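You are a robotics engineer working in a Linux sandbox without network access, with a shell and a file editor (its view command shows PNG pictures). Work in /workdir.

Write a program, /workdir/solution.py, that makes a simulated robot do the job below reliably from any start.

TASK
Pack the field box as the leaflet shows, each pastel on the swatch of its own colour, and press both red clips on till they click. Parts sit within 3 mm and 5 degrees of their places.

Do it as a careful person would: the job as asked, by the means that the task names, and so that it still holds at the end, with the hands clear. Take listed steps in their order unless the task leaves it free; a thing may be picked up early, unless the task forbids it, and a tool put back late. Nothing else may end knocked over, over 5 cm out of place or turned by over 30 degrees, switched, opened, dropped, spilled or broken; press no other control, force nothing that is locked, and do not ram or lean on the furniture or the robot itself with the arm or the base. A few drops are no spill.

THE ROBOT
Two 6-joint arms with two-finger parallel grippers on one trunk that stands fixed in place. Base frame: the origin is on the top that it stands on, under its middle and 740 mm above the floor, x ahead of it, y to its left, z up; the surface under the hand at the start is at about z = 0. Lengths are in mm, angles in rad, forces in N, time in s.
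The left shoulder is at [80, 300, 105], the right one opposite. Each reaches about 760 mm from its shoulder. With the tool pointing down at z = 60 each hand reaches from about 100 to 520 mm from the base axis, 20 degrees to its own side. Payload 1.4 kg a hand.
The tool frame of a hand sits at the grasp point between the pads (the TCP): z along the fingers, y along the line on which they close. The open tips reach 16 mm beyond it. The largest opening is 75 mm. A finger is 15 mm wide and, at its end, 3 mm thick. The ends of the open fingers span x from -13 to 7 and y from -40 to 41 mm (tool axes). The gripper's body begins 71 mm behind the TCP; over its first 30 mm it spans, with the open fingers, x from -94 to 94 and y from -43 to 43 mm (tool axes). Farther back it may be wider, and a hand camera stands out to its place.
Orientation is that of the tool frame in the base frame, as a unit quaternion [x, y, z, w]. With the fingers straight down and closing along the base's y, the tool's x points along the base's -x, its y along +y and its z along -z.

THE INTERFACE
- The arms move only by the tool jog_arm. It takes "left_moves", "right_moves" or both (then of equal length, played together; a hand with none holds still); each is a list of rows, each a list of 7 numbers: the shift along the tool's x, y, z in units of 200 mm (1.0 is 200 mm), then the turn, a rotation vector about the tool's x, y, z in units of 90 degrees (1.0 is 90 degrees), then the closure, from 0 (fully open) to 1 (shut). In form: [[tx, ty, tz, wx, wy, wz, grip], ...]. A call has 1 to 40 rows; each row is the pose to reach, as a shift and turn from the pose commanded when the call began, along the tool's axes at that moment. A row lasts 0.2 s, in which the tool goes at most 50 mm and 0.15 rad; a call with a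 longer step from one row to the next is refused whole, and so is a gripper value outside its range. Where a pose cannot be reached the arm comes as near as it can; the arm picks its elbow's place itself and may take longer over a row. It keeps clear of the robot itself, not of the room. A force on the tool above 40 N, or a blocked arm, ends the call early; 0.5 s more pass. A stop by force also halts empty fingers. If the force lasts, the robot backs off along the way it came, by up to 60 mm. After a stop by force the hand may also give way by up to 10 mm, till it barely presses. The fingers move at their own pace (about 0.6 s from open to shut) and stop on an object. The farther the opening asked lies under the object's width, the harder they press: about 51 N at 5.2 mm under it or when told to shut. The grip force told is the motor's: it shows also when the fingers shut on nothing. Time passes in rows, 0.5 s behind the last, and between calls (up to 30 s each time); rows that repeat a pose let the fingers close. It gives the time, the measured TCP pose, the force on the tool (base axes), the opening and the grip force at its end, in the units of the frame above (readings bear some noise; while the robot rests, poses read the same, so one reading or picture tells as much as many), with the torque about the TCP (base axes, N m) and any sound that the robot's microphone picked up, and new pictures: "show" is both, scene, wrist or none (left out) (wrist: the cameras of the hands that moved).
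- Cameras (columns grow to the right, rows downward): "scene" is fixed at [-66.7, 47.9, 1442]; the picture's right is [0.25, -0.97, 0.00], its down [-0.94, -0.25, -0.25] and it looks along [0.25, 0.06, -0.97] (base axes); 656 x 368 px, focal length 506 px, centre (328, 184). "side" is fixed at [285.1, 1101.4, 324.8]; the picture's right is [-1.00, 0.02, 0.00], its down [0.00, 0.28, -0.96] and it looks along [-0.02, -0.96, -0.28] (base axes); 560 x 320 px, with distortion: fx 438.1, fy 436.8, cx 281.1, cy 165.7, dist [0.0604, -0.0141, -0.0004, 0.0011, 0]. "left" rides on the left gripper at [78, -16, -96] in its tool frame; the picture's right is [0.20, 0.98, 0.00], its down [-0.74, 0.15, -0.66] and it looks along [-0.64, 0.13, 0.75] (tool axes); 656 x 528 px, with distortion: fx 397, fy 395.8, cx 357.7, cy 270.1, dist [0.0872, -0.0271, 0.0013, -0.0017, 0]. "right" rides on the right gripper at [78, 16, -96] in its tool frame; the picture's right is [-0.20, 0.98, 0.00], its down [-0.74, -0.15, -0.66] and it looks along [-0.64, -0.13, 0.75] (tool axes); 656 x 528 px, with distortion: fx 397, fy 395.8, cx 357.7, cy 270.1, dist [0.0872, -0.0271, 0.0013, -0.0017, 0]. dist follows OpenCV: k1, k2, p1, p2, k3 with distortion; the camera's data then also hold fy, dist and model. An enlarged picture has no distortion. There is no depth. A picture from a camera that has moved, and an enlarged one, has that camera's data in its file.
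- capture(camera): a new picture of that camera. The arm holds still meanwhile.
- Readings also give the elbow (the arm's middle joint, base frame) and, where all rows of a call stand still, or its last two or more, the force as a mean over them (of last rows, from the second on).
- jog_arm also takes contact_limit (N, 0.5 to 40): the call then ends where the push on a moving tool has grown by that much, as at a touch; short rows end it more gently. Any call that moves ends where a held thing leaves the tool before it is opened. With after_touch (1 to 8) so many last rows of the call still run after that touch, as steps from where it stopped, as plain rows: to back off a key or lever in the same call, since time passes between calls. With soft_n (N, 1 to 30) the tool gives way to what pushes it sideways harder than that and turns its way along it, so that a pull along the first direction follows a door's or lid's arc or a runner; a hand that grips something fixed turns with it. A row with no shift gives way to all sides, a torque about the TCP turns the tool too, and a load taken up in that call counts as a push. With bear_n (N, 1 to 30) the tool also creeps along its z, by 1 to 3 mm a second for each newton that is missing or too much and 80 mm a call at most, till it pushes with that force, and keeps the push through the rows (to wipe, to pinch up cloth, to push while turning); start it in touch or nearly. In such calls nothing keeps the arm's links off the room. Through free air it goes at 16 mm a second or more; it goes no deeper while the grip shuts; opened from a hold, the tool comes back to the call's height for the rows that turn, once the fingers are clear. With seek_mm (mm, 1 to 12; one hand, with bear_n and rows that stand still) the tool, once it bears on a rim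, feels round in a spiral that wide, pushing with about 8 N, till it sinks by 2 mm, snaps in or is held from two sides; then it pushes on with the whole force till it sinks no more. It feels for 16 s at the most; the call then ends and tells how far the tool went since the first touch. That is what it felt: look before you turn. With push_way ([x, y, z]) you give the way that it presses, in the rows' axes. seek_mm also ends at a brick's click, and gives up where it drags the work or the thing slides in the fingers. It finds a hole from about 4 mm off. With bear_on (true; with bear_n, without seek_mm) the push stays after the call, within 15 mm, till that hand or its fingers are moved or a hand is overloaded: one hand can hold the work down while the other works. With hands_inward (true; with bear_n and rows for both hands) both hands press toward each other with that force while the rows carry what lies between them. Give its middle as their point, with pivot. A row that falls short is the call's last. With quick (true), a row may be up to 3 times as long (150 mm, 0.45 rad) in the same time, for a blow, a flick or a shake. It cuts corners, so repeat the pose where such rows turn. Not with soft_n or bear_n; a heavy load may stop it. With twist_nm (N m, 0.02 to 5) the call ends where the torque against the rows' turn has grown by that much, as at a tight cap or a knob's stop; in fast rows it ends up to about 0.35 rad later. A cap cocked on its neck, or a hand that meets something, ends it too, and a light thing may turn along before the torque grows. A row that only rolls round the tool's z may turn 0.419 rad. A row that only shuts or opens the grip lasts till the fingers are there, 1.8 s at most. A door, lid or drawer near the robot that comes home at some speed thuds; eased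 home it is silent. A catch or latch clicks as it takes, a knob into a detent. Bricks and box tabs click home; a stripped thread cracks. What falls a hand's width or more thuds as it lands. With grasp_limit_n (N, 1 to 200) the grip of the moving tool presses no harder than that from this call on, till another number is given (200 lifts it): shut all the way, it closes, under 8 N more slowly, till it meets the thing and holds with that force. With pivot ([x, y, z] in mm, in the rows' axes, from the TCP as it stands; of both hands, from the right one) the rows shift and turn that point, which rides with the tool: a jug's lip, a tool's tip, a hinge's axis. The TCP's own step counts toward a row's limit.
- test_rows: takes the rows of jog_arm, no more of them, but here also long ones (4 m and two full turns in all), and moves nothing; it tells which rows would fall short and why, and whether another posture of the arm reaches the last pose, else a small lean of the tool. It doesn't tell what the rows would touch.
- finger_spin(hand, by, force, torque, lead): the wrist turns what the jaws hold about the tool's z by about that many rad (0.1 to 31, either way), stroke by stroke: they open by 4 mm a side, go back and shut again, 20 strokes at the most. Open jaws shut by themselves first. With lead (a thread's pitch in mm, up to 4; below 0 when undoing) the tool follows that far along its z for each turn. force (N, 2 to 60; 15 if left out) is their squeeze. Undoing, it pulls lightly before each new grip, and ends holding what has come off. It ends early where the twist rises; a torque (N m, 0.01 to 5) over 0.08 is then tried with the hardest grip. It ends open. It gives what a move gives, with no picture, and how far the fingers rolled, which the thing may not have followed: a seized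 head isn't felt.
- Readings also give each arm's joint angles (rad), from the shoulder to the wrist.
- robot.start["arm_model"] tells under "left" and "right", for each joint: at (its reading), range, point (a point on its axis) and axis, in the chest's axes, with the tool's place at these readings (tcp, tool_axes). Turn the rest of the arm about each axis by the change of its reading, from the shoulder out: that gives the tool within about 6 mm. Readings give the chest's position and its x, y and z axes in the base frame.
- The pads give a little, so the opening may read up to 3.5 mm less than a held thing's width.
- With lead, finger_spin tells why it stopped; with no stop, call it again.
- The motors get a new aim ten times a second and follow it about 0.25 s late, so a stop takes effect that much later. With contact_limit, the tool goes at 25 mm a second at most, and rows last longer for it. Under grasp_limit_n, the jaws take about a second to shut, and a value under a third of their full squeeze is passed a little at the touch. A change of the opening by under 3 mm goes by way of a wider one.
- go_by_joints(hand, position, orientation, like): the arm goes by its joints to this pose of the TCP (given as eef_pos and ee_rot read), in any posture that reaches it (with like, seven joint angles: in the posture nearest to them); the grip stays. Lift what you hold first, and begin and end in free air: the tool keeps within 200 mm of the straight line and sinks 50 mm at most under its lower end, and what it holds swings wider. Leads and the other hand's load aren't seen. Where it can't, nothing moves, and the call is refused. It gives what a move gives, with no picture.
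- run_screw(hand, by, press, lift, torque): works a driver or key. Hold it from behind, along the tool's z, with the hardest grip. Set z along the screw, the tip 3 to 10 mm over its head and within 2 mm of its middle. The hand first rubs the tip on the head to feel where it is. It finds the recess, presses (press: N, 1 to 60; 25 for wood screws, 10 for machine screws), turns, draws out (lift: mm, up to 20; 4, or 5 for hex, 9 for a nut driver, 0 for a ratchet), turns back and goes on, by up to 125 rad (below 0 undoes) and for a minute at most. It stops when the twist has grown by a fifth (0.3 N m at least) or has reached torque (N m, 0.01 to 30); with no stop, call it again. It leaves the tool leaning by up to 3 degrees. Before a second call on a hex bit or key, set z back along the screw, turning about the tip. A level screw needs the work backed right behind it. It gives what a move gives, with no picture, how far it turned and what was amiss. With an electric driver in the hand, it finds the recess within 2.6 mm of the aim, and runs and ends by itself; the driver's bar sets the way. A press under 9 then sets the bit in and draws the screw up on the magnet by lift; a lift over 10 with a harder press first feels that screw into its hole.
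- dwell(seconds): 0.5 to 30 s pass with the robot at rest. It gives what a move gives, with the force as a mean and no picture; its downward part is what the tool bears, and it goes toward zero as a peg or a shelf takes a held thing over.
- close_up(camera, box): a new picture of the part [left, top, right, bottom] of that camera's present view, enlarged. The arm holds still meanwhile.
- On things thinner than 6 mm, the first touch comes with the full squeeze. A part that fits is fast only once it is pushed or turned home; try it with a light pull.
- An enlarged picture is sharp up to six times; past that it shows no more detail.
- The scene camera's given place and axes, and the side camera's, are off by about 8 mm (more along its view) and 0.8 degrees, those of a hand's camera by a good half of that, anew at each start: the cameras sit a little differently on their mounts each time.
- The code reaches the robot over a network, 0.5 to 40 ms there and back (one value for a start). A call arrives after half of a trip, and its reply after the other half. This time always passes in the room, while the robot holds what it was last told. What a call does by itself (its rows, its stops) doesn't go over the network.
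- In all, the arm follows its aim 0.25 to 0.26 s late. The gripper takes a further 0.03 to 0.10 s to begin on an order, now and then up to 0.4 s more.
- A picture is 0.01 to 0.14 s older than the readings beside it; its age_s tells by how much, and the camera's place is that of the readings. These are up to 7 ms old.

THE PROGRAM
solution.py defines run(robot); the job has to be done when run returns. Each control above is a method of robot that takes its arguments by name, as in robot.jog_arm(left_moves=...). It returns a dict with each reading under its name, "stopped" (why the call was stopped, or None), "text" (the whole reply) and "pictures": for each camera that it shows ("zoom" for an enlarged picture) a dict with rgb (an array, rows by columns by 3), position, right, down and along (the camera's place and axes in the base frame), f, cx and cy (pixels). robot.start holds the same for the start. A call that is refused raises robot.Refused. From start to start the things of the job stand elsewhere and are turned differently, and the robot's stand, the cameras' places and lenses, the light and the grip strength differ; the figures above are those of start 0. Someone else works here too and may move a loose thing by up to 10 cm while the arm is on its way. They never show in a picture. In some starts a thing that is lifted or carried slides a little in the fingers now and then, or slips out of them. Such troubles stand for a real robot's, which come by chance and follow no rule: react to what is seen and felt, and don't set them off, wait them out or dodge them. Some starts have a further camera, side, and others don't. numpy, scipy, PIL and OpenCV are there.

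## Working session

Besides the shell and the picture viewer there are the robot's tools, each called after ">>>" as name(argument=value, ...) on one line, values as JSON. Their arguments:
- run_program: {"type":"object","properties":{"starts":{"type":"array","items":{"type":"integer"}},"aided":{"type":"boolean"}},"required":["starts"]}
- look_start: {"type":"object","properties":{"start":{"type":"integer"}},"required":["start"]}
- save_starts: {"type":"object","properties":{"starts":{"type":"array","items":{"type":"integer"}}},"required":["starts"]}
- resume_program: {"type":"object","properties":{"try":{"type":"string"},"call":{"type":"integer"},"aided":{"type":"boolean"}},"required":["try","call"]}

Start 0 reads:
time_s: 0.0
left_eef_pos: [397.6, 297.1, 112.7]
left_ee_rot: [-0.001, 1.0, -0.002, -0.01]
left_contact_force: [0.2, 0.1, -0.1]
left_moment: [-0.02, 0.02, 0.0]
left_grip_width: 75.0
left_gripper_force: 0.1
left_joint angles: [0.005, 0.447, 0.0, 1.328, 1.386, 1.567, 0.007]
left_elbow: [194.0, 299.5, 346.6]
right_eef_pos: [398.6, -296.9, 119.5]
right_ee_rot: [-0.002, 1.0, 0.002, -0.014]
right_contact_force: [-0.3, 0.8, 0.7]
right_moment: [0.02, 0.01, 0.01]
right_grip_width: 75.0
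right_gripper_force: 0.0
right_joint angles: [0.007, 0.461, 0.0, 1.283, 1.426, 1.567, 0.002]
right_elbow: [196.2, -299.6, 342.0]
chest position: [0.0, 0.1, 104.9]
chest axes: [[1.0, 0.0, 0.0], [0.0, 1.0, 0.0], [0.0, 0.0, 1.0]]
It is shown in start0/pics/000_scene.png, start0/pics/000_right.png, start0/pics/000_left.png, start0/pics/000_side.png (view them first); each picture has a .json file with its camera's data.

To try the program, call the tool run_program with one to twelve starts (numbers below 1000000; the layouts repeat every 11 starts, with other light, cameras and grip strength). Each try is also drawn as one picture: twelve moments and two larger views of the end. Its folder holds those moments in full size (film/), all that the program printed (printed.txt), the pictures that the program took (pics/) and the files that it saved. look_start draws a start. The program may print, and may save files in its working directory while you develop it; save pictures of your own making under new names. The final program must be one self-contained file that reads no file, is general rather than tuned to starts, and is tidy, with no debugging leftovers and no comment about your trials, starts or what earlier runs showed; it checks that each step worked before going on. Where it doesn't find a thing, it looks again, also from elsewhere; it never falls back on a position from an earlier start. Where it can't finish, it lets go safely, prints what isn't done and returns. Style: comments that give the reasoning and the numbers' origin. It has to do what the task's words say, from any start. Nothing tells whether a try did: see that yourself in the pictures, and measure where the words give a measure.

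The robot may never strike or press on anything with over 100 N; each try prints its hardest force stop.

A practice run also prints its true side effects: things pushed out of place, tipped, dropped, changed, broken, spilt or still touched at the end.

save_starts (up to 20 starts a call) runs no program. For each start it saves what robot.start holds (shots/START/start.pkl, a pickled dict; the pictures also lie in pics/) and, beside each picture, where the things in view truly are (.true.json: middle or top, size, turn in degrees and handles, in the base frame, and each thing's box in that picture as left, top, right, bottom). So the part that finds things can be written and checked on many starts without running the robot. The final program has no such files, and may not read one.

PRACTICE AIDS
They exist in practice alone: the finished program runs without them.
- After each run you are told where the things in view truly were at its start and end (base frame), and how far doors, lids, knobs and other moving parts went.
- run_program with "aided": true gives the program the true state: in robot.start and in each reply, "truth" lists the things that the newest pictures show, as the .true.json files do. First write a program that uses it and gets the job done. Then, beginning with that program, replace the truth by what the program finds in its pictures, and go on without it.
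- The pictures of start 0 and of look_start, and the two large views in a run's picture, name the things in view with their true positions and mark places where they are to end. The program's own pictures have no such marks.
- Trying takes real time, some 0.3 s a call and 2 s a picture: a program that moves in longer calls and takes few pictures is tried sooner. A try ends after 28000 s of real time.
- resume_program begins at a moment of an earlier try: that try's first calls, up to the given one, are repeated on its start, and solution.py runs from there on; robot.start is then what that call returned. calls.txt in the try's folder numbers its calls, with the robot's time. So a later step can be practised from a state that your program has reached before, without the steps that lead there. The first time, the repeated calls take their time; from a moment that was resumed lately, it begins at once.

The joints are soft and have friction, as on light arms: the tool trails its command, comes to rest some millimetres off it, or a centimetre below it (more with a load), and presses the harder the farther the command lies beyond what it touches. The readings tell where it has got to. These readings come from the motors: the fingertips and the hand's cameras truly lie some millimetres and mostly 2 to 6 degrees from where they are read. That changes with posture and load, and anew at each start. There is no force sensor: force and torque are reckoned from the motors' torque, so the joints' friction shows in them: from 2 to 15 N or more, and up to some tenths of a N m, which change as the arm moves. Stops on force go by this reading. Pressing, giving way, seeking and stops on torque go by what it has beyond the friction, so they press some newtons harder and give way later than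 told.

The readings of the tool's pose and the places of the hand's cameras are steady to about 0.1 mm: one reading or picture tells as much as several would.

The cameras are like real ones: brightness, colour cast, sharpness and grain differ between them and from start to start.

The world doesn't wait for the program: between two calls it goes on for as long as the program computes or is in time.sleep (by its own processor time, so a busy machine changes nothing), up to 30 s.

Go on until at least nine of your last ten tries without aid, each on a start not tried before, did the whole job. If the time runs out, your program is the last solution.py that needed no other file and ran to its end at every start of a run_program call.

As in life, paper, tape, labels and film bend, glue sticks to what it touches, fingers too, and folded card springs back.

```bash
cd /workdir; ls -laR . | head -50; cat start0/pics/*.json | head -150; nproc; python3 -V
```

```text
.:
total 16
drwxr-xr-x  4 agent agent 4096 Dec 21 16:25 .
drwxr-xr-x 22 root  root  4096 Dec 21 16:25 ..
drwxr-xr-x  2 agent agent 4096 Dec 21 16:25 pics
drwxr-xr-x  3 agent agent 4096 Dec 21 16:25 start0

./pics:
total 8
drwxr-xr-x 2 agent agent 4096 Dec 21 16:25 .
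drwxr-xr-x 4 agent agent 4096 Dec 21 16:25 ..

./start0:
total 12
drwxr-xr-x 3 agent agent 4096 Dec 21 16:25 .
drwxr-xr-x 4 agent agent 4096 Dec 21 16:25 ..
drwxr-xr-x 2 agent agent 4096 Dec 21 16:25 pics

./start0/pics:
total 1424
drwxr-xr-x 2 agent agent   4096 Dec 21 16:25 .
drwxr-xr-x 3 agent agent   4096 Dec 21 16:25 ..
-rw-r--r-- 1 agent agent    272 Jan  1  1970 000_left.json
-rw-r--r-- 1 agent agent 420718 Jan  1  1970 000_left.png
-rw-r--r-- 1 agent agent    277 Jan  1  1970 000_right.json
-rw-r--r-- 1 agent agent 370689 Jan  1  1970 000_right.png
-rw-r--r-- 1 agent agent    194 Jan  1  1970 000_scene.json
-rw-r--r-- 1 agent agent 370674 Jan  1  1970 000_scene.png
-rw-r--r-- 1 agent agent    273 Jan  1  1970 000_side.json
-rw-r--r-- 1 agent agent 263786 Jan  1  1970 000_side.png
{"position": [321.0, 281.1, 211.1], "right": [-0.2051, 0.9788, 0.0015], "down": [0.7507, 0.1563, 0.642], "along": [0.628, 0.1329, -0.7668], "f": 397.0, "cx": 357.7, "cy": 270.1, "fy": 395.8, "dist": [0.0872, -0.0271, 0.0013, -0.0017, 0], "model": "radial", "age_s": 0.024}{"position": [323.6, -281.2, 217.5], "right": [0.1975, 0.9803, -0.0004], "down": [0.7568, -0.1521, 0.6357], "along": [0.6231, -0.1259, -0.7719], "f": 397.0, "cx": 357.7, "cy": 270.1, "fy": 395.8, "dist": [0.0872, -0.0271, 0.0013, -0.0017, 0], "model": "radial", "age_s": 0.032}{"position": [-66.7, 47.9, 1442.0], "right": [0.2547, -0.967, 0.0], "down": [-0.9352, -0.2463, -0.2545], "along": [0.2461, 0.0648, -0.9671], "f": 505.5, "cx": 328.0, "cy": 184.0, "age_s": 0.026}{"position": [285.1, 1101.4, 324.8], "right": [-0.9999, 0.016, 0.0], "down": [0.0044, 0.2764, -0.961], "along": [-0.0154, -0.9609, -0.2764], "f": 438.1, "cx": 281.1, "cy": 165.7, "fy": 436.8, "dist": [0.0604, -0.0141, -0.0004, 0.0011, 0], "model": "radial", "age_s":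 0.021}2
Python 3.13.15
```

View /workdir/start0/pics/000_scene.png

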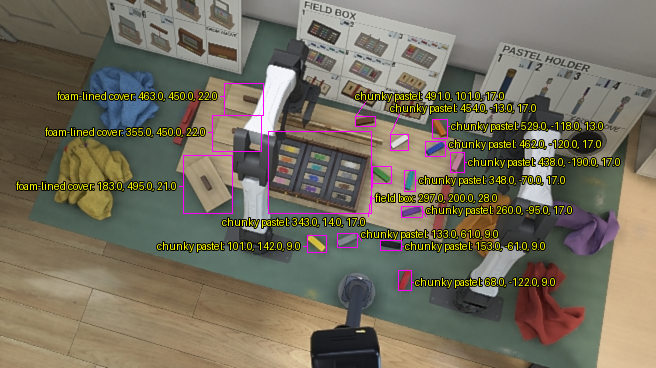

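View /workdir/start0/pics/000_right.png

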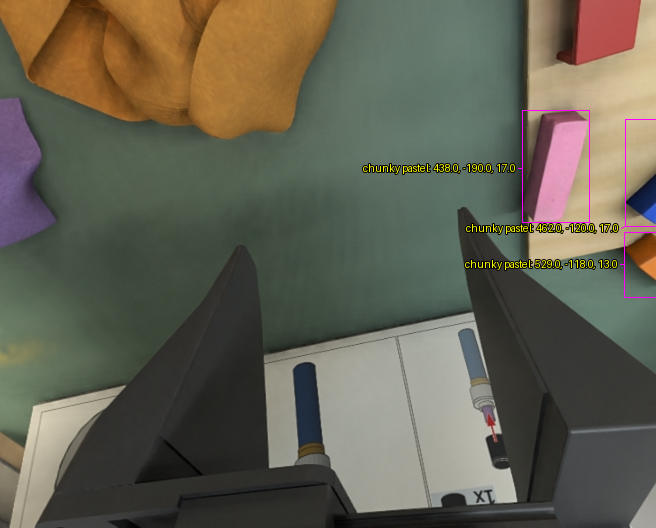

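View /workdir/start0/pics/000_left.png

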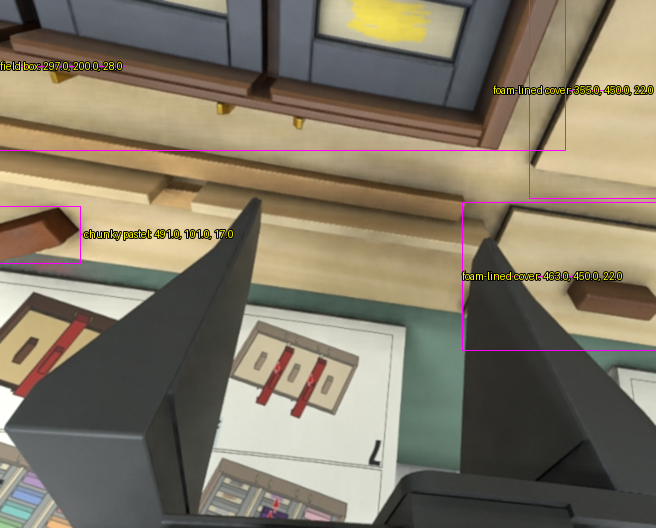

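View /workdir/start0/pics/000_side.png

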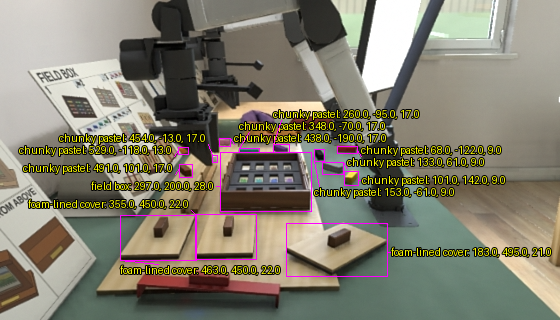

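>>> save_starts(starts=[0,1,2,3,4,5,6,7,8,9,10])

```text
shots/0: start.pkl, pics/000_scene.true.json, pics/000_right.true.json, pics/000_left.true.json, pics/000_side.true.json
shots/1: start.pkl, pics/000_scene.true.json, pics/000_right.true.json, pics/000_left.true.json, pics/000_side.true.json
shots/2: start.pkl, pics/000_scene.true.json, pics/000_right.true.json, pics/000_left.true.json, pics/000_side.true.json
shots/3: start.pkl, pics/000_scene.true.json, pics/000_right.true.json, pics/000_left.true.json, pics/000_side.true.json
shots/4: start.pkl, pics/000_scene.true.json, pics/000_right.true.json, pics/000_left.true.json, pics/000_side.true.json
shots/5: start.pkl, pics/000_scene.true.json, pics/000_right.true.json, pics/000_left.true.json, pics/000_side.true.json
shots/6: start.pkl, pics/000_scene.true.json, pics/000_right.true.json, pics/000_left.true.json, pics/000_side.true.json
shots/7: start.pkl, pics/000_scene.true.json, pics/000_right.true.json, pics/000_left.true.json, pics/000_side.true.json
shots/8: start.pkl, pics/000_scene.true.json, pics/000_right.true.json, pics/000_left.true.json, pics/000_side.true.json
shots/9: start.pkl, pics/000_scene.true.json, pics/000_right.true.json, pics/000_left.true.json, pics/000_side.true.json
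shots/10: start.pkl, pics/000_scene.true.json, pics/000_right.true.json, pics/000_left.true.json, pics/000_side.true.json
```

```bash
cd /workdir; ls shots/0 shots/0/pics; python3 -c "
import json,pickle
d=json.load(open('shots/0/pics/000_scene.true.json'))
for t in (d if isinstance(d,list) else d.items()): print(t)
s=pickle.load(open('shots/0/start.pkl','rb'))
for k,v in s.items():
    if k!='pictures': print(k,':',v)
for k,v in s['pictures'].items(): print(k,{a:(b.shape if a=='rgb' else b) for a,b in v.items()})
"; pip list 2>/dev/null
```

```text
shots/0:
pics
start.pkl

shots/0/pics:
000_left.json
000_left.png
000_left.true.json
000_right.json
000_right.png
000_right.true.json
000_scene.json
000_scene.png
000_scene.true.json
000_side.json
000_side.png
000_side.true.json
('time_s', 0.0)
('things', [{'name': 'field box', 'centre': [297.0, 200.0, 28.0], 'size': [288.0, 176.0, 40.0], 'yaw': -90.0, 'tilt': 0, 'foot_top_z': [8.0, 48.0], 'box': [268, 131, 371, 213]}, {'name': 'chunky pastel', 'centre': [101.0, 142.0, 9.0], 'size': [56.0, 17.0, 17.0], 'yaw': -115.0, 'tilt': 0, 'foot_top_z': [0.0, 17.0], 'box': [307, 235, 326, 252]}, {'name': 'chunky pastel', 'centre': [529.0, -118.0, 13.0], 'size': [56.0, 17.0, 17.0], 'yaw': -141.0, 'tilt': 10, 'foot_top_z': [0.0, 27.0], 'box': [432, 119, 447, 138]}, {'name': 'chunky pastel', 'centre': [68.0, -122.0, 9.0], 'size': [56.0, 17.0, 17.0], 'yaw': -10.0, 'tilt': 0, 'foot_top_z': [0.0, 17.0], 'box': [398, 270, 411, 290]}, {'name': 'chunky pastel', 'centre': [438.0, -190.0, 17.0], 'size': [56.0, 17.0, 17.0], 'yaw': 169.0, 'tilt': 0, 'foot_top_z': [8.0, 25.0], 'box': [450, 152, 464, 172]}, {'name': 'chunky pastel', 'centre': [343.0, 14.0, 17.0], 'size': [56.0, 17.0, 17.0], 'yaw': 66.0, 'tilt': 0, 'foot_top_z': [8.0, 25.0], 'box': [372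, 166, 391, 183]}, {'name': 'chunky pastel', 'centre': [348.0, -70.0, 17.0], 'size': [56.0, 17.0, 17.0], 'yaw': 179.0, 'tilt': 0, 'foot_top_z': [8.0, 25.0], 'box': [404, 170, 415, 191]}, {'name': 'chunky pastel', 'centre': [462.0, -120.0, 17.0], 'size': [56.0, 17.0, 17.0], 'yaw': -45.0, 'tilt': 0, 'foot_top_z': [8.0, 25.0], 'box': [425, 141, 445, 156]}, {'name': 'chunky pastel', 'centre': [260.0, -95.0, 17.0], 'size': [56.0, 17.0, 17.0], 'yaw': 122.0, 'tilt': 0, 'foot_top_z': [8.0, 25.0], 'box': [401, 206, 422, 217]}, {'name': 'chunky pastel', 'centre': [454.0, -13.0, 17.0], 'size': [56.0, 17.0, 17.0], 'yaw': -41.0, 'tilt': 0, 'foot_top_z': [8.0, 25.0], 'box': [390, 134, 408, 150]}, {'name': 'chunky pastel', 'centre': [133.0, 61.0, 9.0], 'size': [56.0, 17.0, 17.0], 'yaw': 129.0, 'tilt': 0, 'foot_top_z': [0.0, 17.0], 'box': [337, 233, 357, 247]}, {'name': 'chunky pastel', 'centre': [491.0, 101.0, 17.0], 'size': [56.0, 17.0, 17.0], 'yaw': -64.0, 'tilt': 0, 'foot_top_z': [8.0, 25.0], 'box': [355, 116, 375, 126]}, {'name': 'chunky pastel', 'centre': [153.0, -61.0, 9.0], 'size': [56.0, 17.0, 17.0], 'yaw': -86.0, 'tilt': 0, 'foot_top_z': [0.0, 17.0], 'box': [380, 240, 401, 250]}, {'name': 'foam-lined cover', 'centre': [183.0, 495.0, 21.0], 'size': [84.0, 148.0, 28.0], 'yaw': -44.0, 'tilt': 5, 'foot_top_z': [0.0, 42.0], 'box': [183, 155, 232, 213]}, {'name': 'foam-lined cover', 'centre': [355.0, 450.0, 22.0], 'size': [84.0, 148.0, 28.0], 'yaw': 0.0, 'tilt': 0, 'foot_top_z': [8.0, 36.0], 'box': [212, 115, 261, 151]}, {'name': 'foam-lined cover', 'centre': [463.0, 450.0, 22.0], 'size': [84.0, 148.0, 28.0], 'yaw': 0.0, 'tilt': 0, 'foot_top_z': [8.0, 36.0], 'box': [224, 83, 263, 115]}])
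stopped : None
text : time_s: 0.0
left_eef_pos: [397.6, 297.1, 112.7]
left_ee_rot: [-0.001, 1.0, -0.002, -0.01]
left_contact_force: [0.2, 0.1, -0.1]
left_moment: [-0.02, 0.02, 0.0]
left_grip_width: 75.0
left_gripper_force: 0.1
left_joint angles: [0.005, 0.447, 0.0, 1.328, 1.386, 1.567, 0.007]
left_elbow: [194.0, 299.5, 346.6]
right_eef_pos: [398.6, -296.9, 119.5]
right_ee_rot: [-0.002, 1.0, 0.002, -0.014]
right_contact_force: [-0.3, 0.8, 0.7]
right_moment: [0.02, 0.01, 0.01]
right_grip_width: 75.0
right_gripper_force: 0.0
right_joint angles: [0.007, 0.461, 0.0, 1.283, 1.426, 1.567, 0.002]
right_elbow: [196.2, -299.6, 342.0]
chest position: [0.0, 0.1, 104.9]
chest axes: [[1.0, 0.0, 0.0], [0.0, 1.0, 0.0], [0.0, 0.0, 1.0]]
time_s : 0.0
left_eef_pos : [397.6, 297.1, 112.7]
left_ee_rot : [-0.001, 1.0, -0.002, -0.01]
left_contact_force : [0.2, 0.1, -0.1]
left_moment : [-0.02, 0.02, 0.0]
left_grip_width : 75.0
left_gripper_force : 0.1
left_joint angles : [0.005, 0.447, 0.0, 1.328, 1.386, 1.567, 0.007]
left_elbow : [194.0, 299.5, 346.6]
right_eef_pos : [398.6, -296.9, 119.5]
right_ee_rot : [-0.002, 1.0, 0.002, -0.014]
right_contact_force : [-0.3, 0.8, 0.7]
right_moment : [0.02, 0.01, 0.01]
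right_grip_width : 75.0
right_gripper_force : 0.0
right_joint angles : [0.007, 0.461, 0.0, 1.283, 1.426, 1.567, 0.002]
right_elbow : [196.2, -299.6, 342.0]
chest position : [0.0, 0.1, 104.9]
chest axes : [[1.0, 0.0, 0.0], [0.0, 1.0, 0.0], [0.0, 0.0, 1.0]]
arm_model : {'left': {'at': [0.00576, 0.4475, 0.0, 1.32767, 1.38632, 1.56713, 0.00681], 'range': [[-2.58309, 3.01942], [-1.53589, 2.05949], [0.0, 0.0], [0.03491, 3.05433], [-1.53589, 1.53589], [0.03491, 3.10669], [-2.05949, 2.05949]], 'point': [[60.0, 300.0, -40.9], [80.0, 299.9, 0.0], [80.0, 299.9, 0.0], [194.2, 299.2, 238.0], [446.3, 297.8, 247.1], [484.3, 297.6, 172.3], [444.1, 297.7, 137.8]], 'axis': [[0.0, 0.0, -1.0], [0.0057, 1.0, 0.0], [0.0, 0.0, 0.0], [0.0057, 1.0, 0.0], [0.0057, 1.0, 0.0], [0.9998, -0.0057, -0.02], [0.02, 0.0036, 0.9998]], 'slides': [False, False, False, False, False, False, False], 'tcp': [397.5, 297.2, 7.7], 'tool_axes': [[-0.9998, -0.0011, 0.02], [-0.0012, 1.0, -0.0035], [-0.02, -0.0036, -0.9998]]}, 'right': {'at': [0.00646, 0.46059, 0.0, 1.28299, 1.42541, 1.56678, 0.00262], 'range': [[-2.58309, 3.01942], [-1.53589, 2.05949], [0.0, 0.0], [0.03491, 3.05433], [-1.53589, 1.53589], [0.03491, 3.10669], [-2.05949, 2.05949]], 'point': [[60.0, -300.0, -40.9], [80.0, -299.8, 0.0], [80.0, -299.8, 0.0], [197.4, -299.1, 236.5], [449.0, -297.4, 253.5], [486.5, -297.2, 178.4], [446.0, -297.3, 144.2]], 'axis': [[0.0, 0.0, 1.0], [-0.0065, 1.0, 0.0], [0.0, 0.0, 0.0], [-0.0065, 1.0, 0.0], [-0.0065, 1.0, 0.0], [-0.9996, -0.0065, 0.0275], [-0.0275, 0.0038, -0.9996]], 'slides': [False, False, False, False, False, False, False], 'tcp': [398.4, -297.0, 14.5], 'tool_axes': [[-0.9996, -0.004, 0.0275], [-0.0038, 1.0, 0.0039], [-0.0275, 0.0038, -0.9996]]}}
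scene {'position': array([ -66.7,   47.9, 1442. ]), 'right': array([ 0.2547, -0.967 ,  0.    ]), 'down': array([-0.9352, -0.2463, -0.2545]), 'along': array([ 0.2461,  0.0648, -0.9671]), 'f': 505.5, 'cx': 328.0, 'cy': 184.0, 'age_s': 0.026, 'rgb': (368, 656, 3)}
right {'position': array([ 323.6, -281.2,  217.5]), 'right': array([ 1.975e-01,  9.803e-01, -4.000e-04]), 'down': array([ 0.7568, -0.1521,  0.6357]), 'along': array([ 0.6231, -0.1259, -0.7719]), 'f': 397.0, 'cx': 357.7, 'cy': 270.1, 'fy': 395.8, 'dist': array([ 0.0872, -0.0271,  0.0013, -0.0017,  0.    ]), 'model': 'radial', 'age_s': 0.032, 'rgb': (528, 656, 3)}
left {'position': array([321. , 281.1, 211.1]), 'right': array([-0.2051,  0.9788,  0.0015]), 'down': array([0.7507, 0.1563, 0.642 ]), 'along': array([ 0.628 ,  0.1329, -0.7668]), 'f': 397.0, 'cx': 357.7, 'cy': 270.1, 'fy': 395.8, 'dist': array([ 0.0872, -0.0271,  0.0013, -0.0017,  0.    ]), 'model': 'radial', 'age_s': 0.024, 'rgb': (528, 656, 3)}
side {'position': array([ 285.1, 1101.4,  324.8]), 'right': array([-0.9999,  0.016 ,  0.    ]), 'down': array([ 0.0044,  0.2764, -0.961 ]), 'along': array([-0.0154, -0.9609, -0.2764]), 'f': 438.1, 'cx': 281.1, 'cy': 165.7, 'fy': 436.8, 'dist': array([ 0.0604, -0.0141, -0.0004,  0.0011,  0.    ]), 'model': 'radial', 'age_s': 0.021, 'rgb': (320, 560, 3)}
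```

```bash
cd /workdir; mkdir -p v; python3 -c "
import pickle,numpy as np,cv2
ims=[]
for i in range(11):
    s=pickle.load(open(f'shots/{i}/start.pkl','rb'))
    im=s['pictures']['scene']['rgb'][...,::-1].copy()
    cv2.putText(im,str(i),(5,25),0,0.8,(0,0,255),2)
    ims.append(im)
    print(i,s['pictures']['scene']['position'],s['pictures']['scene']['f'],im.shape,s['left_eef_pos'],s['right_eef_pos'],s['chest position'], list(s['pictures']))
ims.append(ims[0]*0)
for k in range(2):
    cv2.imwrite(f'v/all{k}.png',np.vstack([np.hstack(ims[6*k+2*r:6*k+2*r+2]) for r in range(3)]))
"
cat > solution.py <<'E'
import numpy as np, cv2
def run(robot):
    r=robot.close_up(camera='scene',box=[290,0,460,115])
    print(r['text'], {k:v for k,v in r['pictures']['zoom'].items() if k!='rgb'}, r['pictures']['zoom']['rgb'].shape)
    r=robot.close_up(camera='scene',box=[260,120,380,220])
    r=robot.close_up(camera='scene',box=[160,70,280,220])
    r=robot.close_up(camera='scene',box=[360,100,500,230])
    r=robot.close_up(camera='side',box=[120,220,300,320])
    r=robot.close_up(camera='side',box=[200,130,340,230])
    r=robot.close_up(camera='left',box=[200,300,420,450])
    print(dir(robot))
E
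```

```text
0 [ -66.7   47.9 1442. ] 505.5 (368, 656, 3) [397.6, 297.1, 112.7] [398.6, -296.9, 119.5] [0.0, 0.1, 104.9] ['scene', 'right', 'left', 'side']
1 [-226.3  295.  1397.2] 505.5 (368, 656, 3) [395.4, 296.9, 112.1] [398.0, -297.3, 119.2] [-0.0, -0.1, 105.0] ['scene', 'right', 'left', 'side']
2 [  69.8  512.3 1074.8] 312.1 (368, 656, 3) [397.3, 297.2, 117.5] [398.3, -297.4, 124.1] [-0.0, -0.1, 104.9] ['scene', 'right', 'left', 'side']
3 [  35.4  191.2 1129.2] 472.2 (368, 656, 3) [398.1, 297.2, 113.7] [397.2, -296.9, 121.1] [0.0, 0.2, 105.1] ['scene', 'right', 'left', 'side']
4 [ -10.1  188.8 1130. ] 461.4 (368, 656, 3) [396.4, 296.9, 113.1] [398.0, -297.2, 119.6] [0.0, 0.1, 104.9] ['scene', 'right', 'left', 'side']
5 [-263.2  304.9 1399.1] 505.5 (368, 656, 3) [396.7, 297.6, 113.6] [397.3, -296.9, 121.1] [0.0, 0.0, 104.9] ['scene', 'right', 'left', 'side']
6 [  45.3  187.8 1114.9] 432.5 (368, 656, 3) [395.9, 297.1, 126.5] [398.8, -297.1, 127.9] [-0.1, -0.1, 105.0] ['scene', 'right', 'left', 'side']
7 [ -26.1  404.4 1051.7] 402.3 (368, 656, 3) [395.5, 296.9, 113.7] [398.3, -297.2, 120.3] [-0.0, -0.1, 104.9] ['scene', 'right', 'left', 'side']
8 [  40.3  455.  1131.3] 318.1 (368, 656, 3) [398.4, 296.4, 113.5] [396.4, -297.2, 122.1] [0.1, -0.0, 105.1] ['scene', 'right', 'left', 'side']
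9 [ -87.8  271.2 1460.3] 505.5 (368, 656, 3) [396.2, 296.8, 113.0] [397.8, -297.2, 120.2] [0.2, 0.1, 105.0] ['scene', 'right', 'left', 'side']
10 [  82.6  310.3 1116.2] 375.4 (368, 656, 3) [397.8, 296.7, 114.0] [397.6, -297.0, 120.7] [0.2, 0.0, 105.0] ['scene', 'right', 'left', 'side']
```

>>> run_program(starts=[0], aided=true)

```text
start 0: the program ran to its end; ended at 0 s after 7 calls; force stops 0; side effects: none; picture: runs/002_start0/film.png
truly, at the start (base frame, mm): field box middle [297.0, 200.0, 28.0], turned -90.0 degrees; chunky pastel middle [101.0, 142.0, 9.0], turned -115.0 degrees; chunky pastel middle [529.0, -118.0, 13.0], turned -141.0 degrees; chunky pastel middle [68.0, -122.0, 9.0], turned -10.0 degrees; chunky pastel middle [438.0, -190.0, 17.0], turned 169.0 degrees; chunky pastel middle [343.0, 14.0, 17.0], turned 66.0 degrees; chunky pastel middle [348.0, -70.0, 17.0], turned 179.0 degrees; chunky pastel middle [462.0, -120.0, 17.0], turned -45.0 degrees; chunky pastel middle [260.0, -95.0, 17.0], turned 122.0 degrees; chunky pastel middle [454.0, -13.0, 17.0], turned -41.0 degrees; chunky pastel middle [133.0, 61.0, 9.0], turned 129.0 degrees; chunky pastel middle [491.0, 101.0, 17.0], turned -64.0 degrees; chunky pastel middle [153.0, -61.0, 9.0], turned -86.0 degrees; foam-lined cover middle [183.0, 495.0, 21.0], turned -44.0 degrees; foam-lined cover middle [355.0, 450.0, 22.0], turned 0.0 degrees; foam-lined cover middle [463.0, 450.0, 22.0], turned 0.0 degrees
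truly, at the end (base frame, mm): field box middle [297.0, 200.0, 28.0], turned -90.0 degrees; chunky pastel middle [101.0, 142.0, 9.0], turned -115.0 degrees; chunky pastel middle [529.0, -118.0, 13.0], turned -141.0 degrees; chunky pastel middle [68.0, -122.0, 9.0], turned -10.0 degrees; chunky pastel middle [438.0, -190.0, 17.0], turned 169.0 degrees; chunky pastel middle [343.0, 14.0, 17.0], turned 66.0 degrees; chunky pastel middle [348.0, -70.0, 17.0], turned 179.0 degrees; chunky pastel middle [462.0, -120.0, 17.0], turned -45.0 degrees; chunky pastel middle [260.0, -95.0, 17.0], turned 122.0 degrees; chunky pastel middle [454.0, -13.0, 17.0], turned -41.0 degrees; chunky pastel middle [133.0, 61.0, 9.0], turned 129.0 degrees; chunky pastel middle [491.0, 101.0, 17.0], turned -64.0 degrees; chunky pastel middle [153.0, -61.0, 9.0], turned -86.0 degrees; foam-lined cover middle [183.0, 495.0, 21.0], turned -44.0 degrees; foam-lined cover middle [355.0, 450.0, 22.0], turned 0.0 degrees; foam-lined cover middle [463.0, 450.0, 22.0], turned 0.0 degrees
3.20 times; it has an f, cx and cy of its own {'position': array([ -66.7,   47.9, 1442. ]), 'right': array([ 0.2547, -0.967 ,  0.    ]), 'down': array([-0.9352, -0.2463, -0.2545]), 'along': array([ 0.2461,  0.0648, -0.9671]), 'f': 1617.7, 'cx': 177.6, 'cy': 588.8, 'age_s': 0.029} (368, 656, 3)
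['Refused', '__class__', '__delattr__', '__dict__', '__dir__', '__doc__', '__eq__', '__firstlineno__', '__format__', '__ge__', '__getattr__', '__getattribute__', '__getstate__', '__gt__', '__hash__', '__init__', '__init_subclass__', '__le__', '__lt__', '__module__', '__ne__', '__new__', '__reduce__', '__reduce_ex__', '__repr__', '__setattr__', '__sizeof__', '__static_attributes__', '__str__', '__subclasshook__', '__weakref__', '_answer', '_n', 'start']
```

View /workdir/v/all0.png

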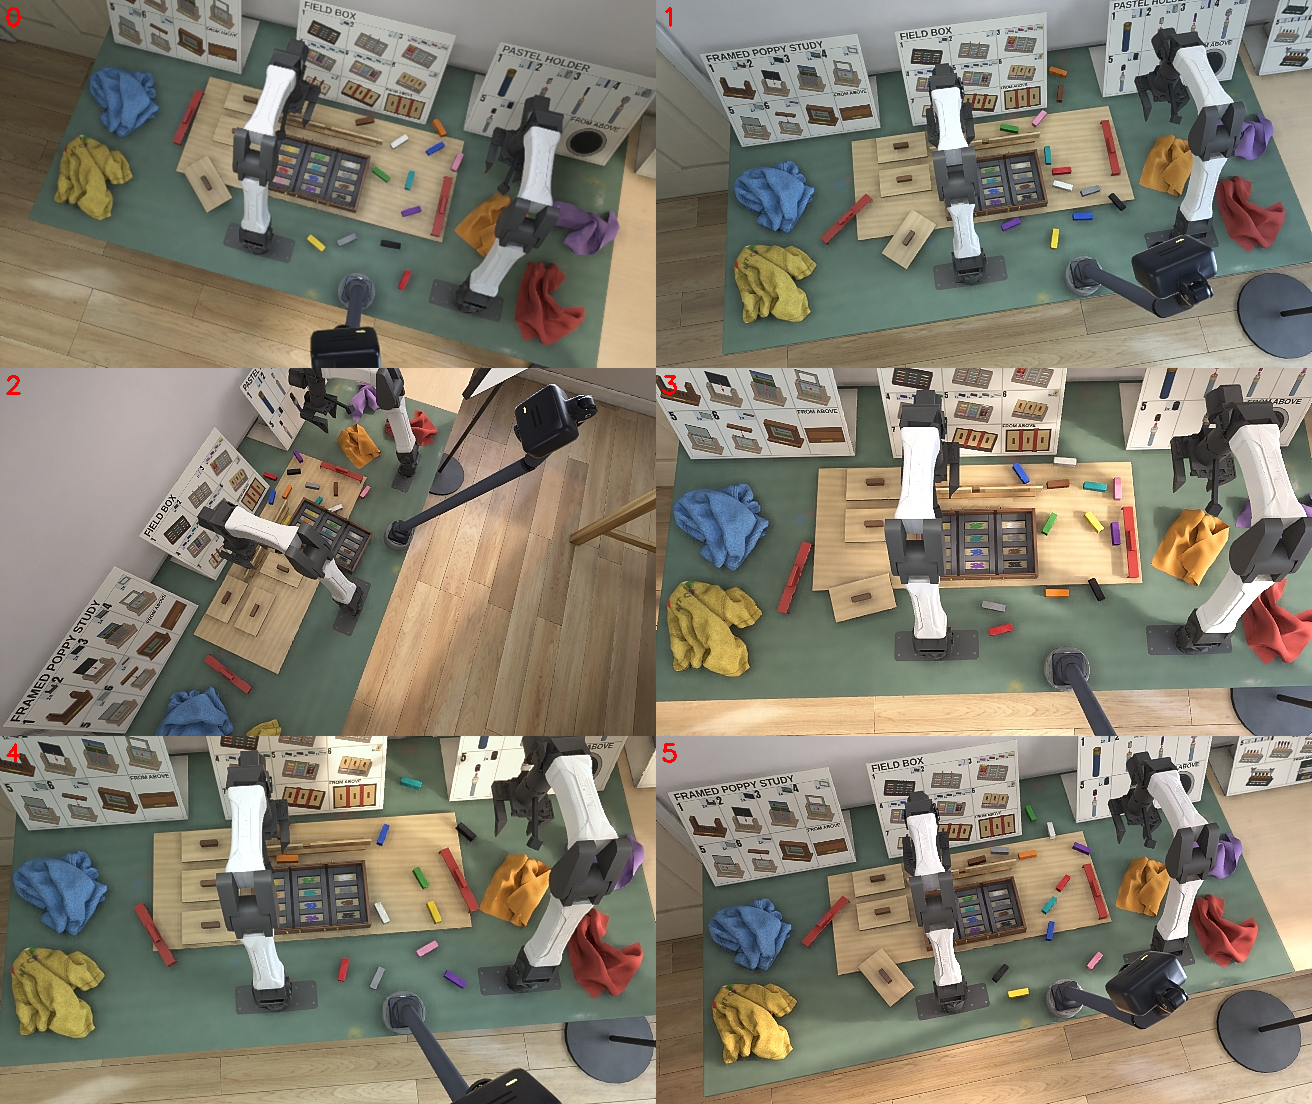

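View /workdir/v/all1.png

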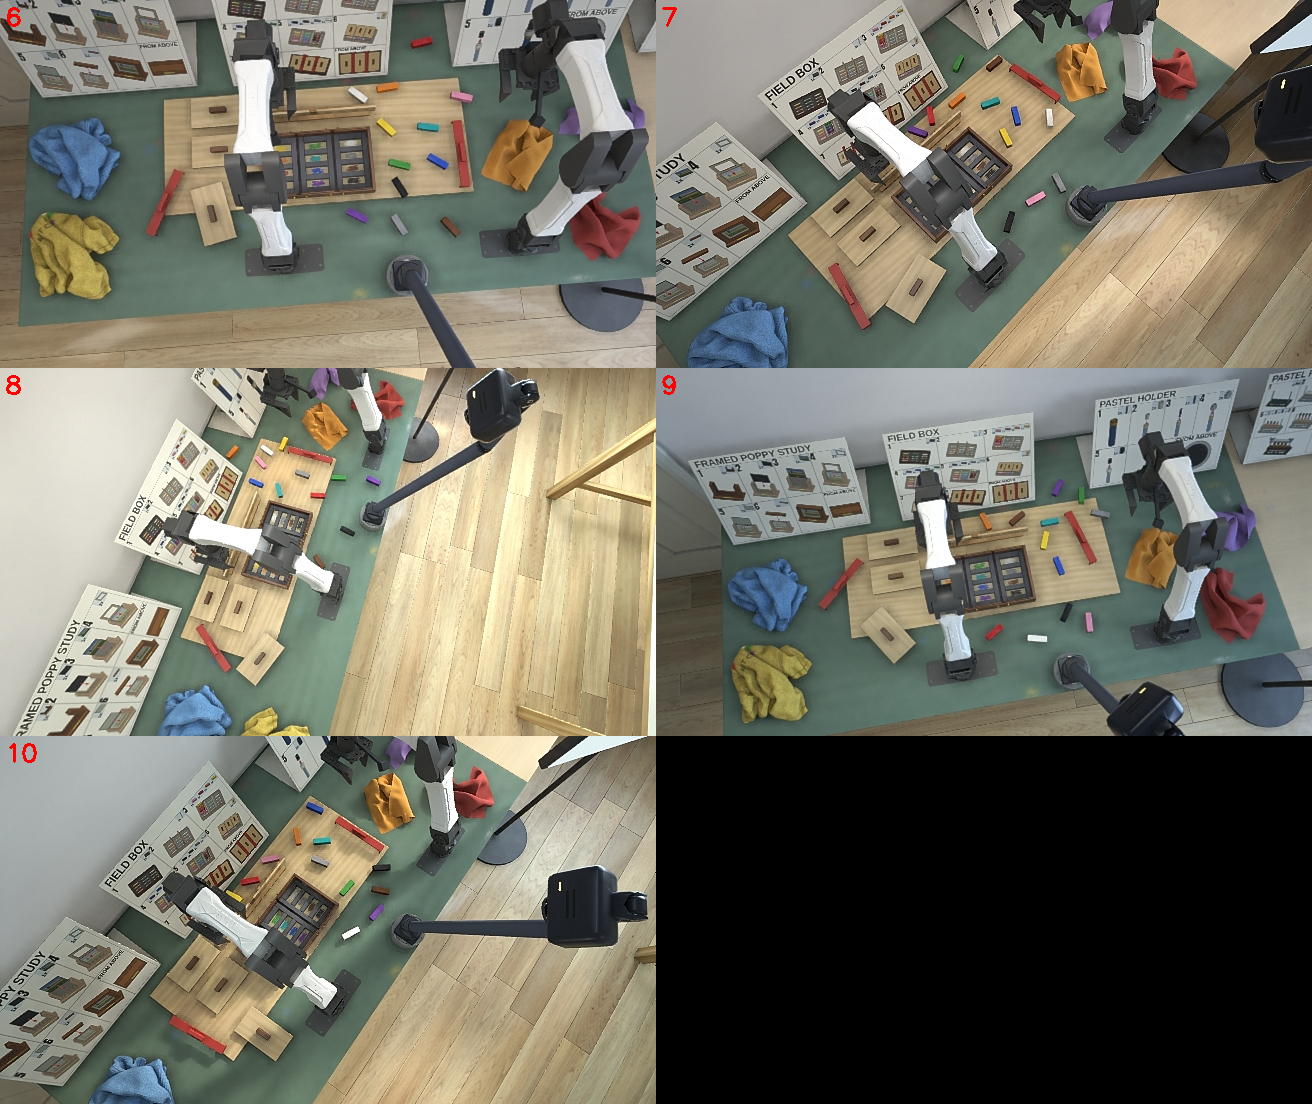

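```bash
cd /workdir; ls runs/002_start0 runs/002_start0/pics; cat runs/002_start0/printed.txt; cat runs/002_start0/calls.txt; python3 -c "
import cv2,glob,numpy as np
f=sorted(glob.glob('runs/002_start0/pics/*zoom*.png'))
print(f)
ims=[cv2.imread(x) for x in f]
def pad(i): 
    o=np.zeros((528,656,3),np.uint8); o[:i.shape[0],:i.shape[1]]=i; return o
cv2.imwrite('v/a.png',np.vstack([np.hstack([pad(i)[:368] for i in ims[2*r:2*r+2]]) for r in range(3)]))
"
```

```text
runs/002_start0:
calls.txt
film
film.png
pics
printed.txt
solution.py

runs/002_start0/pics:
000_left.json
000_left.png
000_right.json
000_right.png
000_scene.json
000_scene.png
000_side.json
000_side.png
001_zoom.json
001_zoom.png
002_zoom.json
002_zoom.png
003_zoom.json
003_zoom.png
004_zoom.json
004_zoom.png
005_zoom.json
005_zoom.png
006_zoom.json
006_zoom.png
007_zoom.json
007_zoom.png
3.20 times; it has an f, cx and cy of its own {'position': array([ -66.7,   47.9, 1442. ]), 'right': array([ 0.2547, -0.967 ,  0.    ]), 'down': array([-0.9352, -0.2463, -0.2545]), 'along': array([ 0.2461,  0.0648, -0.9671]), 'f': 1617.7, 'cx': 177.6, 'cy': 588.8, 'age_s': 0.029} (368, 656, 3)
['Refused', '__class__', '__delattr__', '__dict__', '__dir__', '__doc__', '__eq__', '__firstlineno__', '__format__', '__ge__', '__getattr__', '__getattribute__', '__getstate__', '__gt__', '__hash__', '__init__', '__init_subclass__', '__le__', '__lt__', '__module__', '__ne__', '__new__', '__reduce__', '__reduce_ex__', '__repr__', '__setattr__', '__sizeof__', '__static_attributes__', '__str__', '__subclasshook__', '__weakref__', '_answer', '_n', 'start']
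1 0.3 s close_up
2 0.3 s close_up
3 0.3 s close_up
4 0.3 s close_up
5 0.3 s close_up
6 0.4 s close_up
7 0.4 s close_up
['runs/002_start0/pics/001_zoom.png', 'runs/002_start0/pics/002_zoom.png', 'runs/002_start0/pics/003_zoom.png', 'runs/002_start0/pics/004_zoom.png', 'runs/002_start0/pics/005_zoom.png', 'runs/002_start0/pics/006_zoom.png', 'runs/002_start0/pics/007_zoom.png']
```

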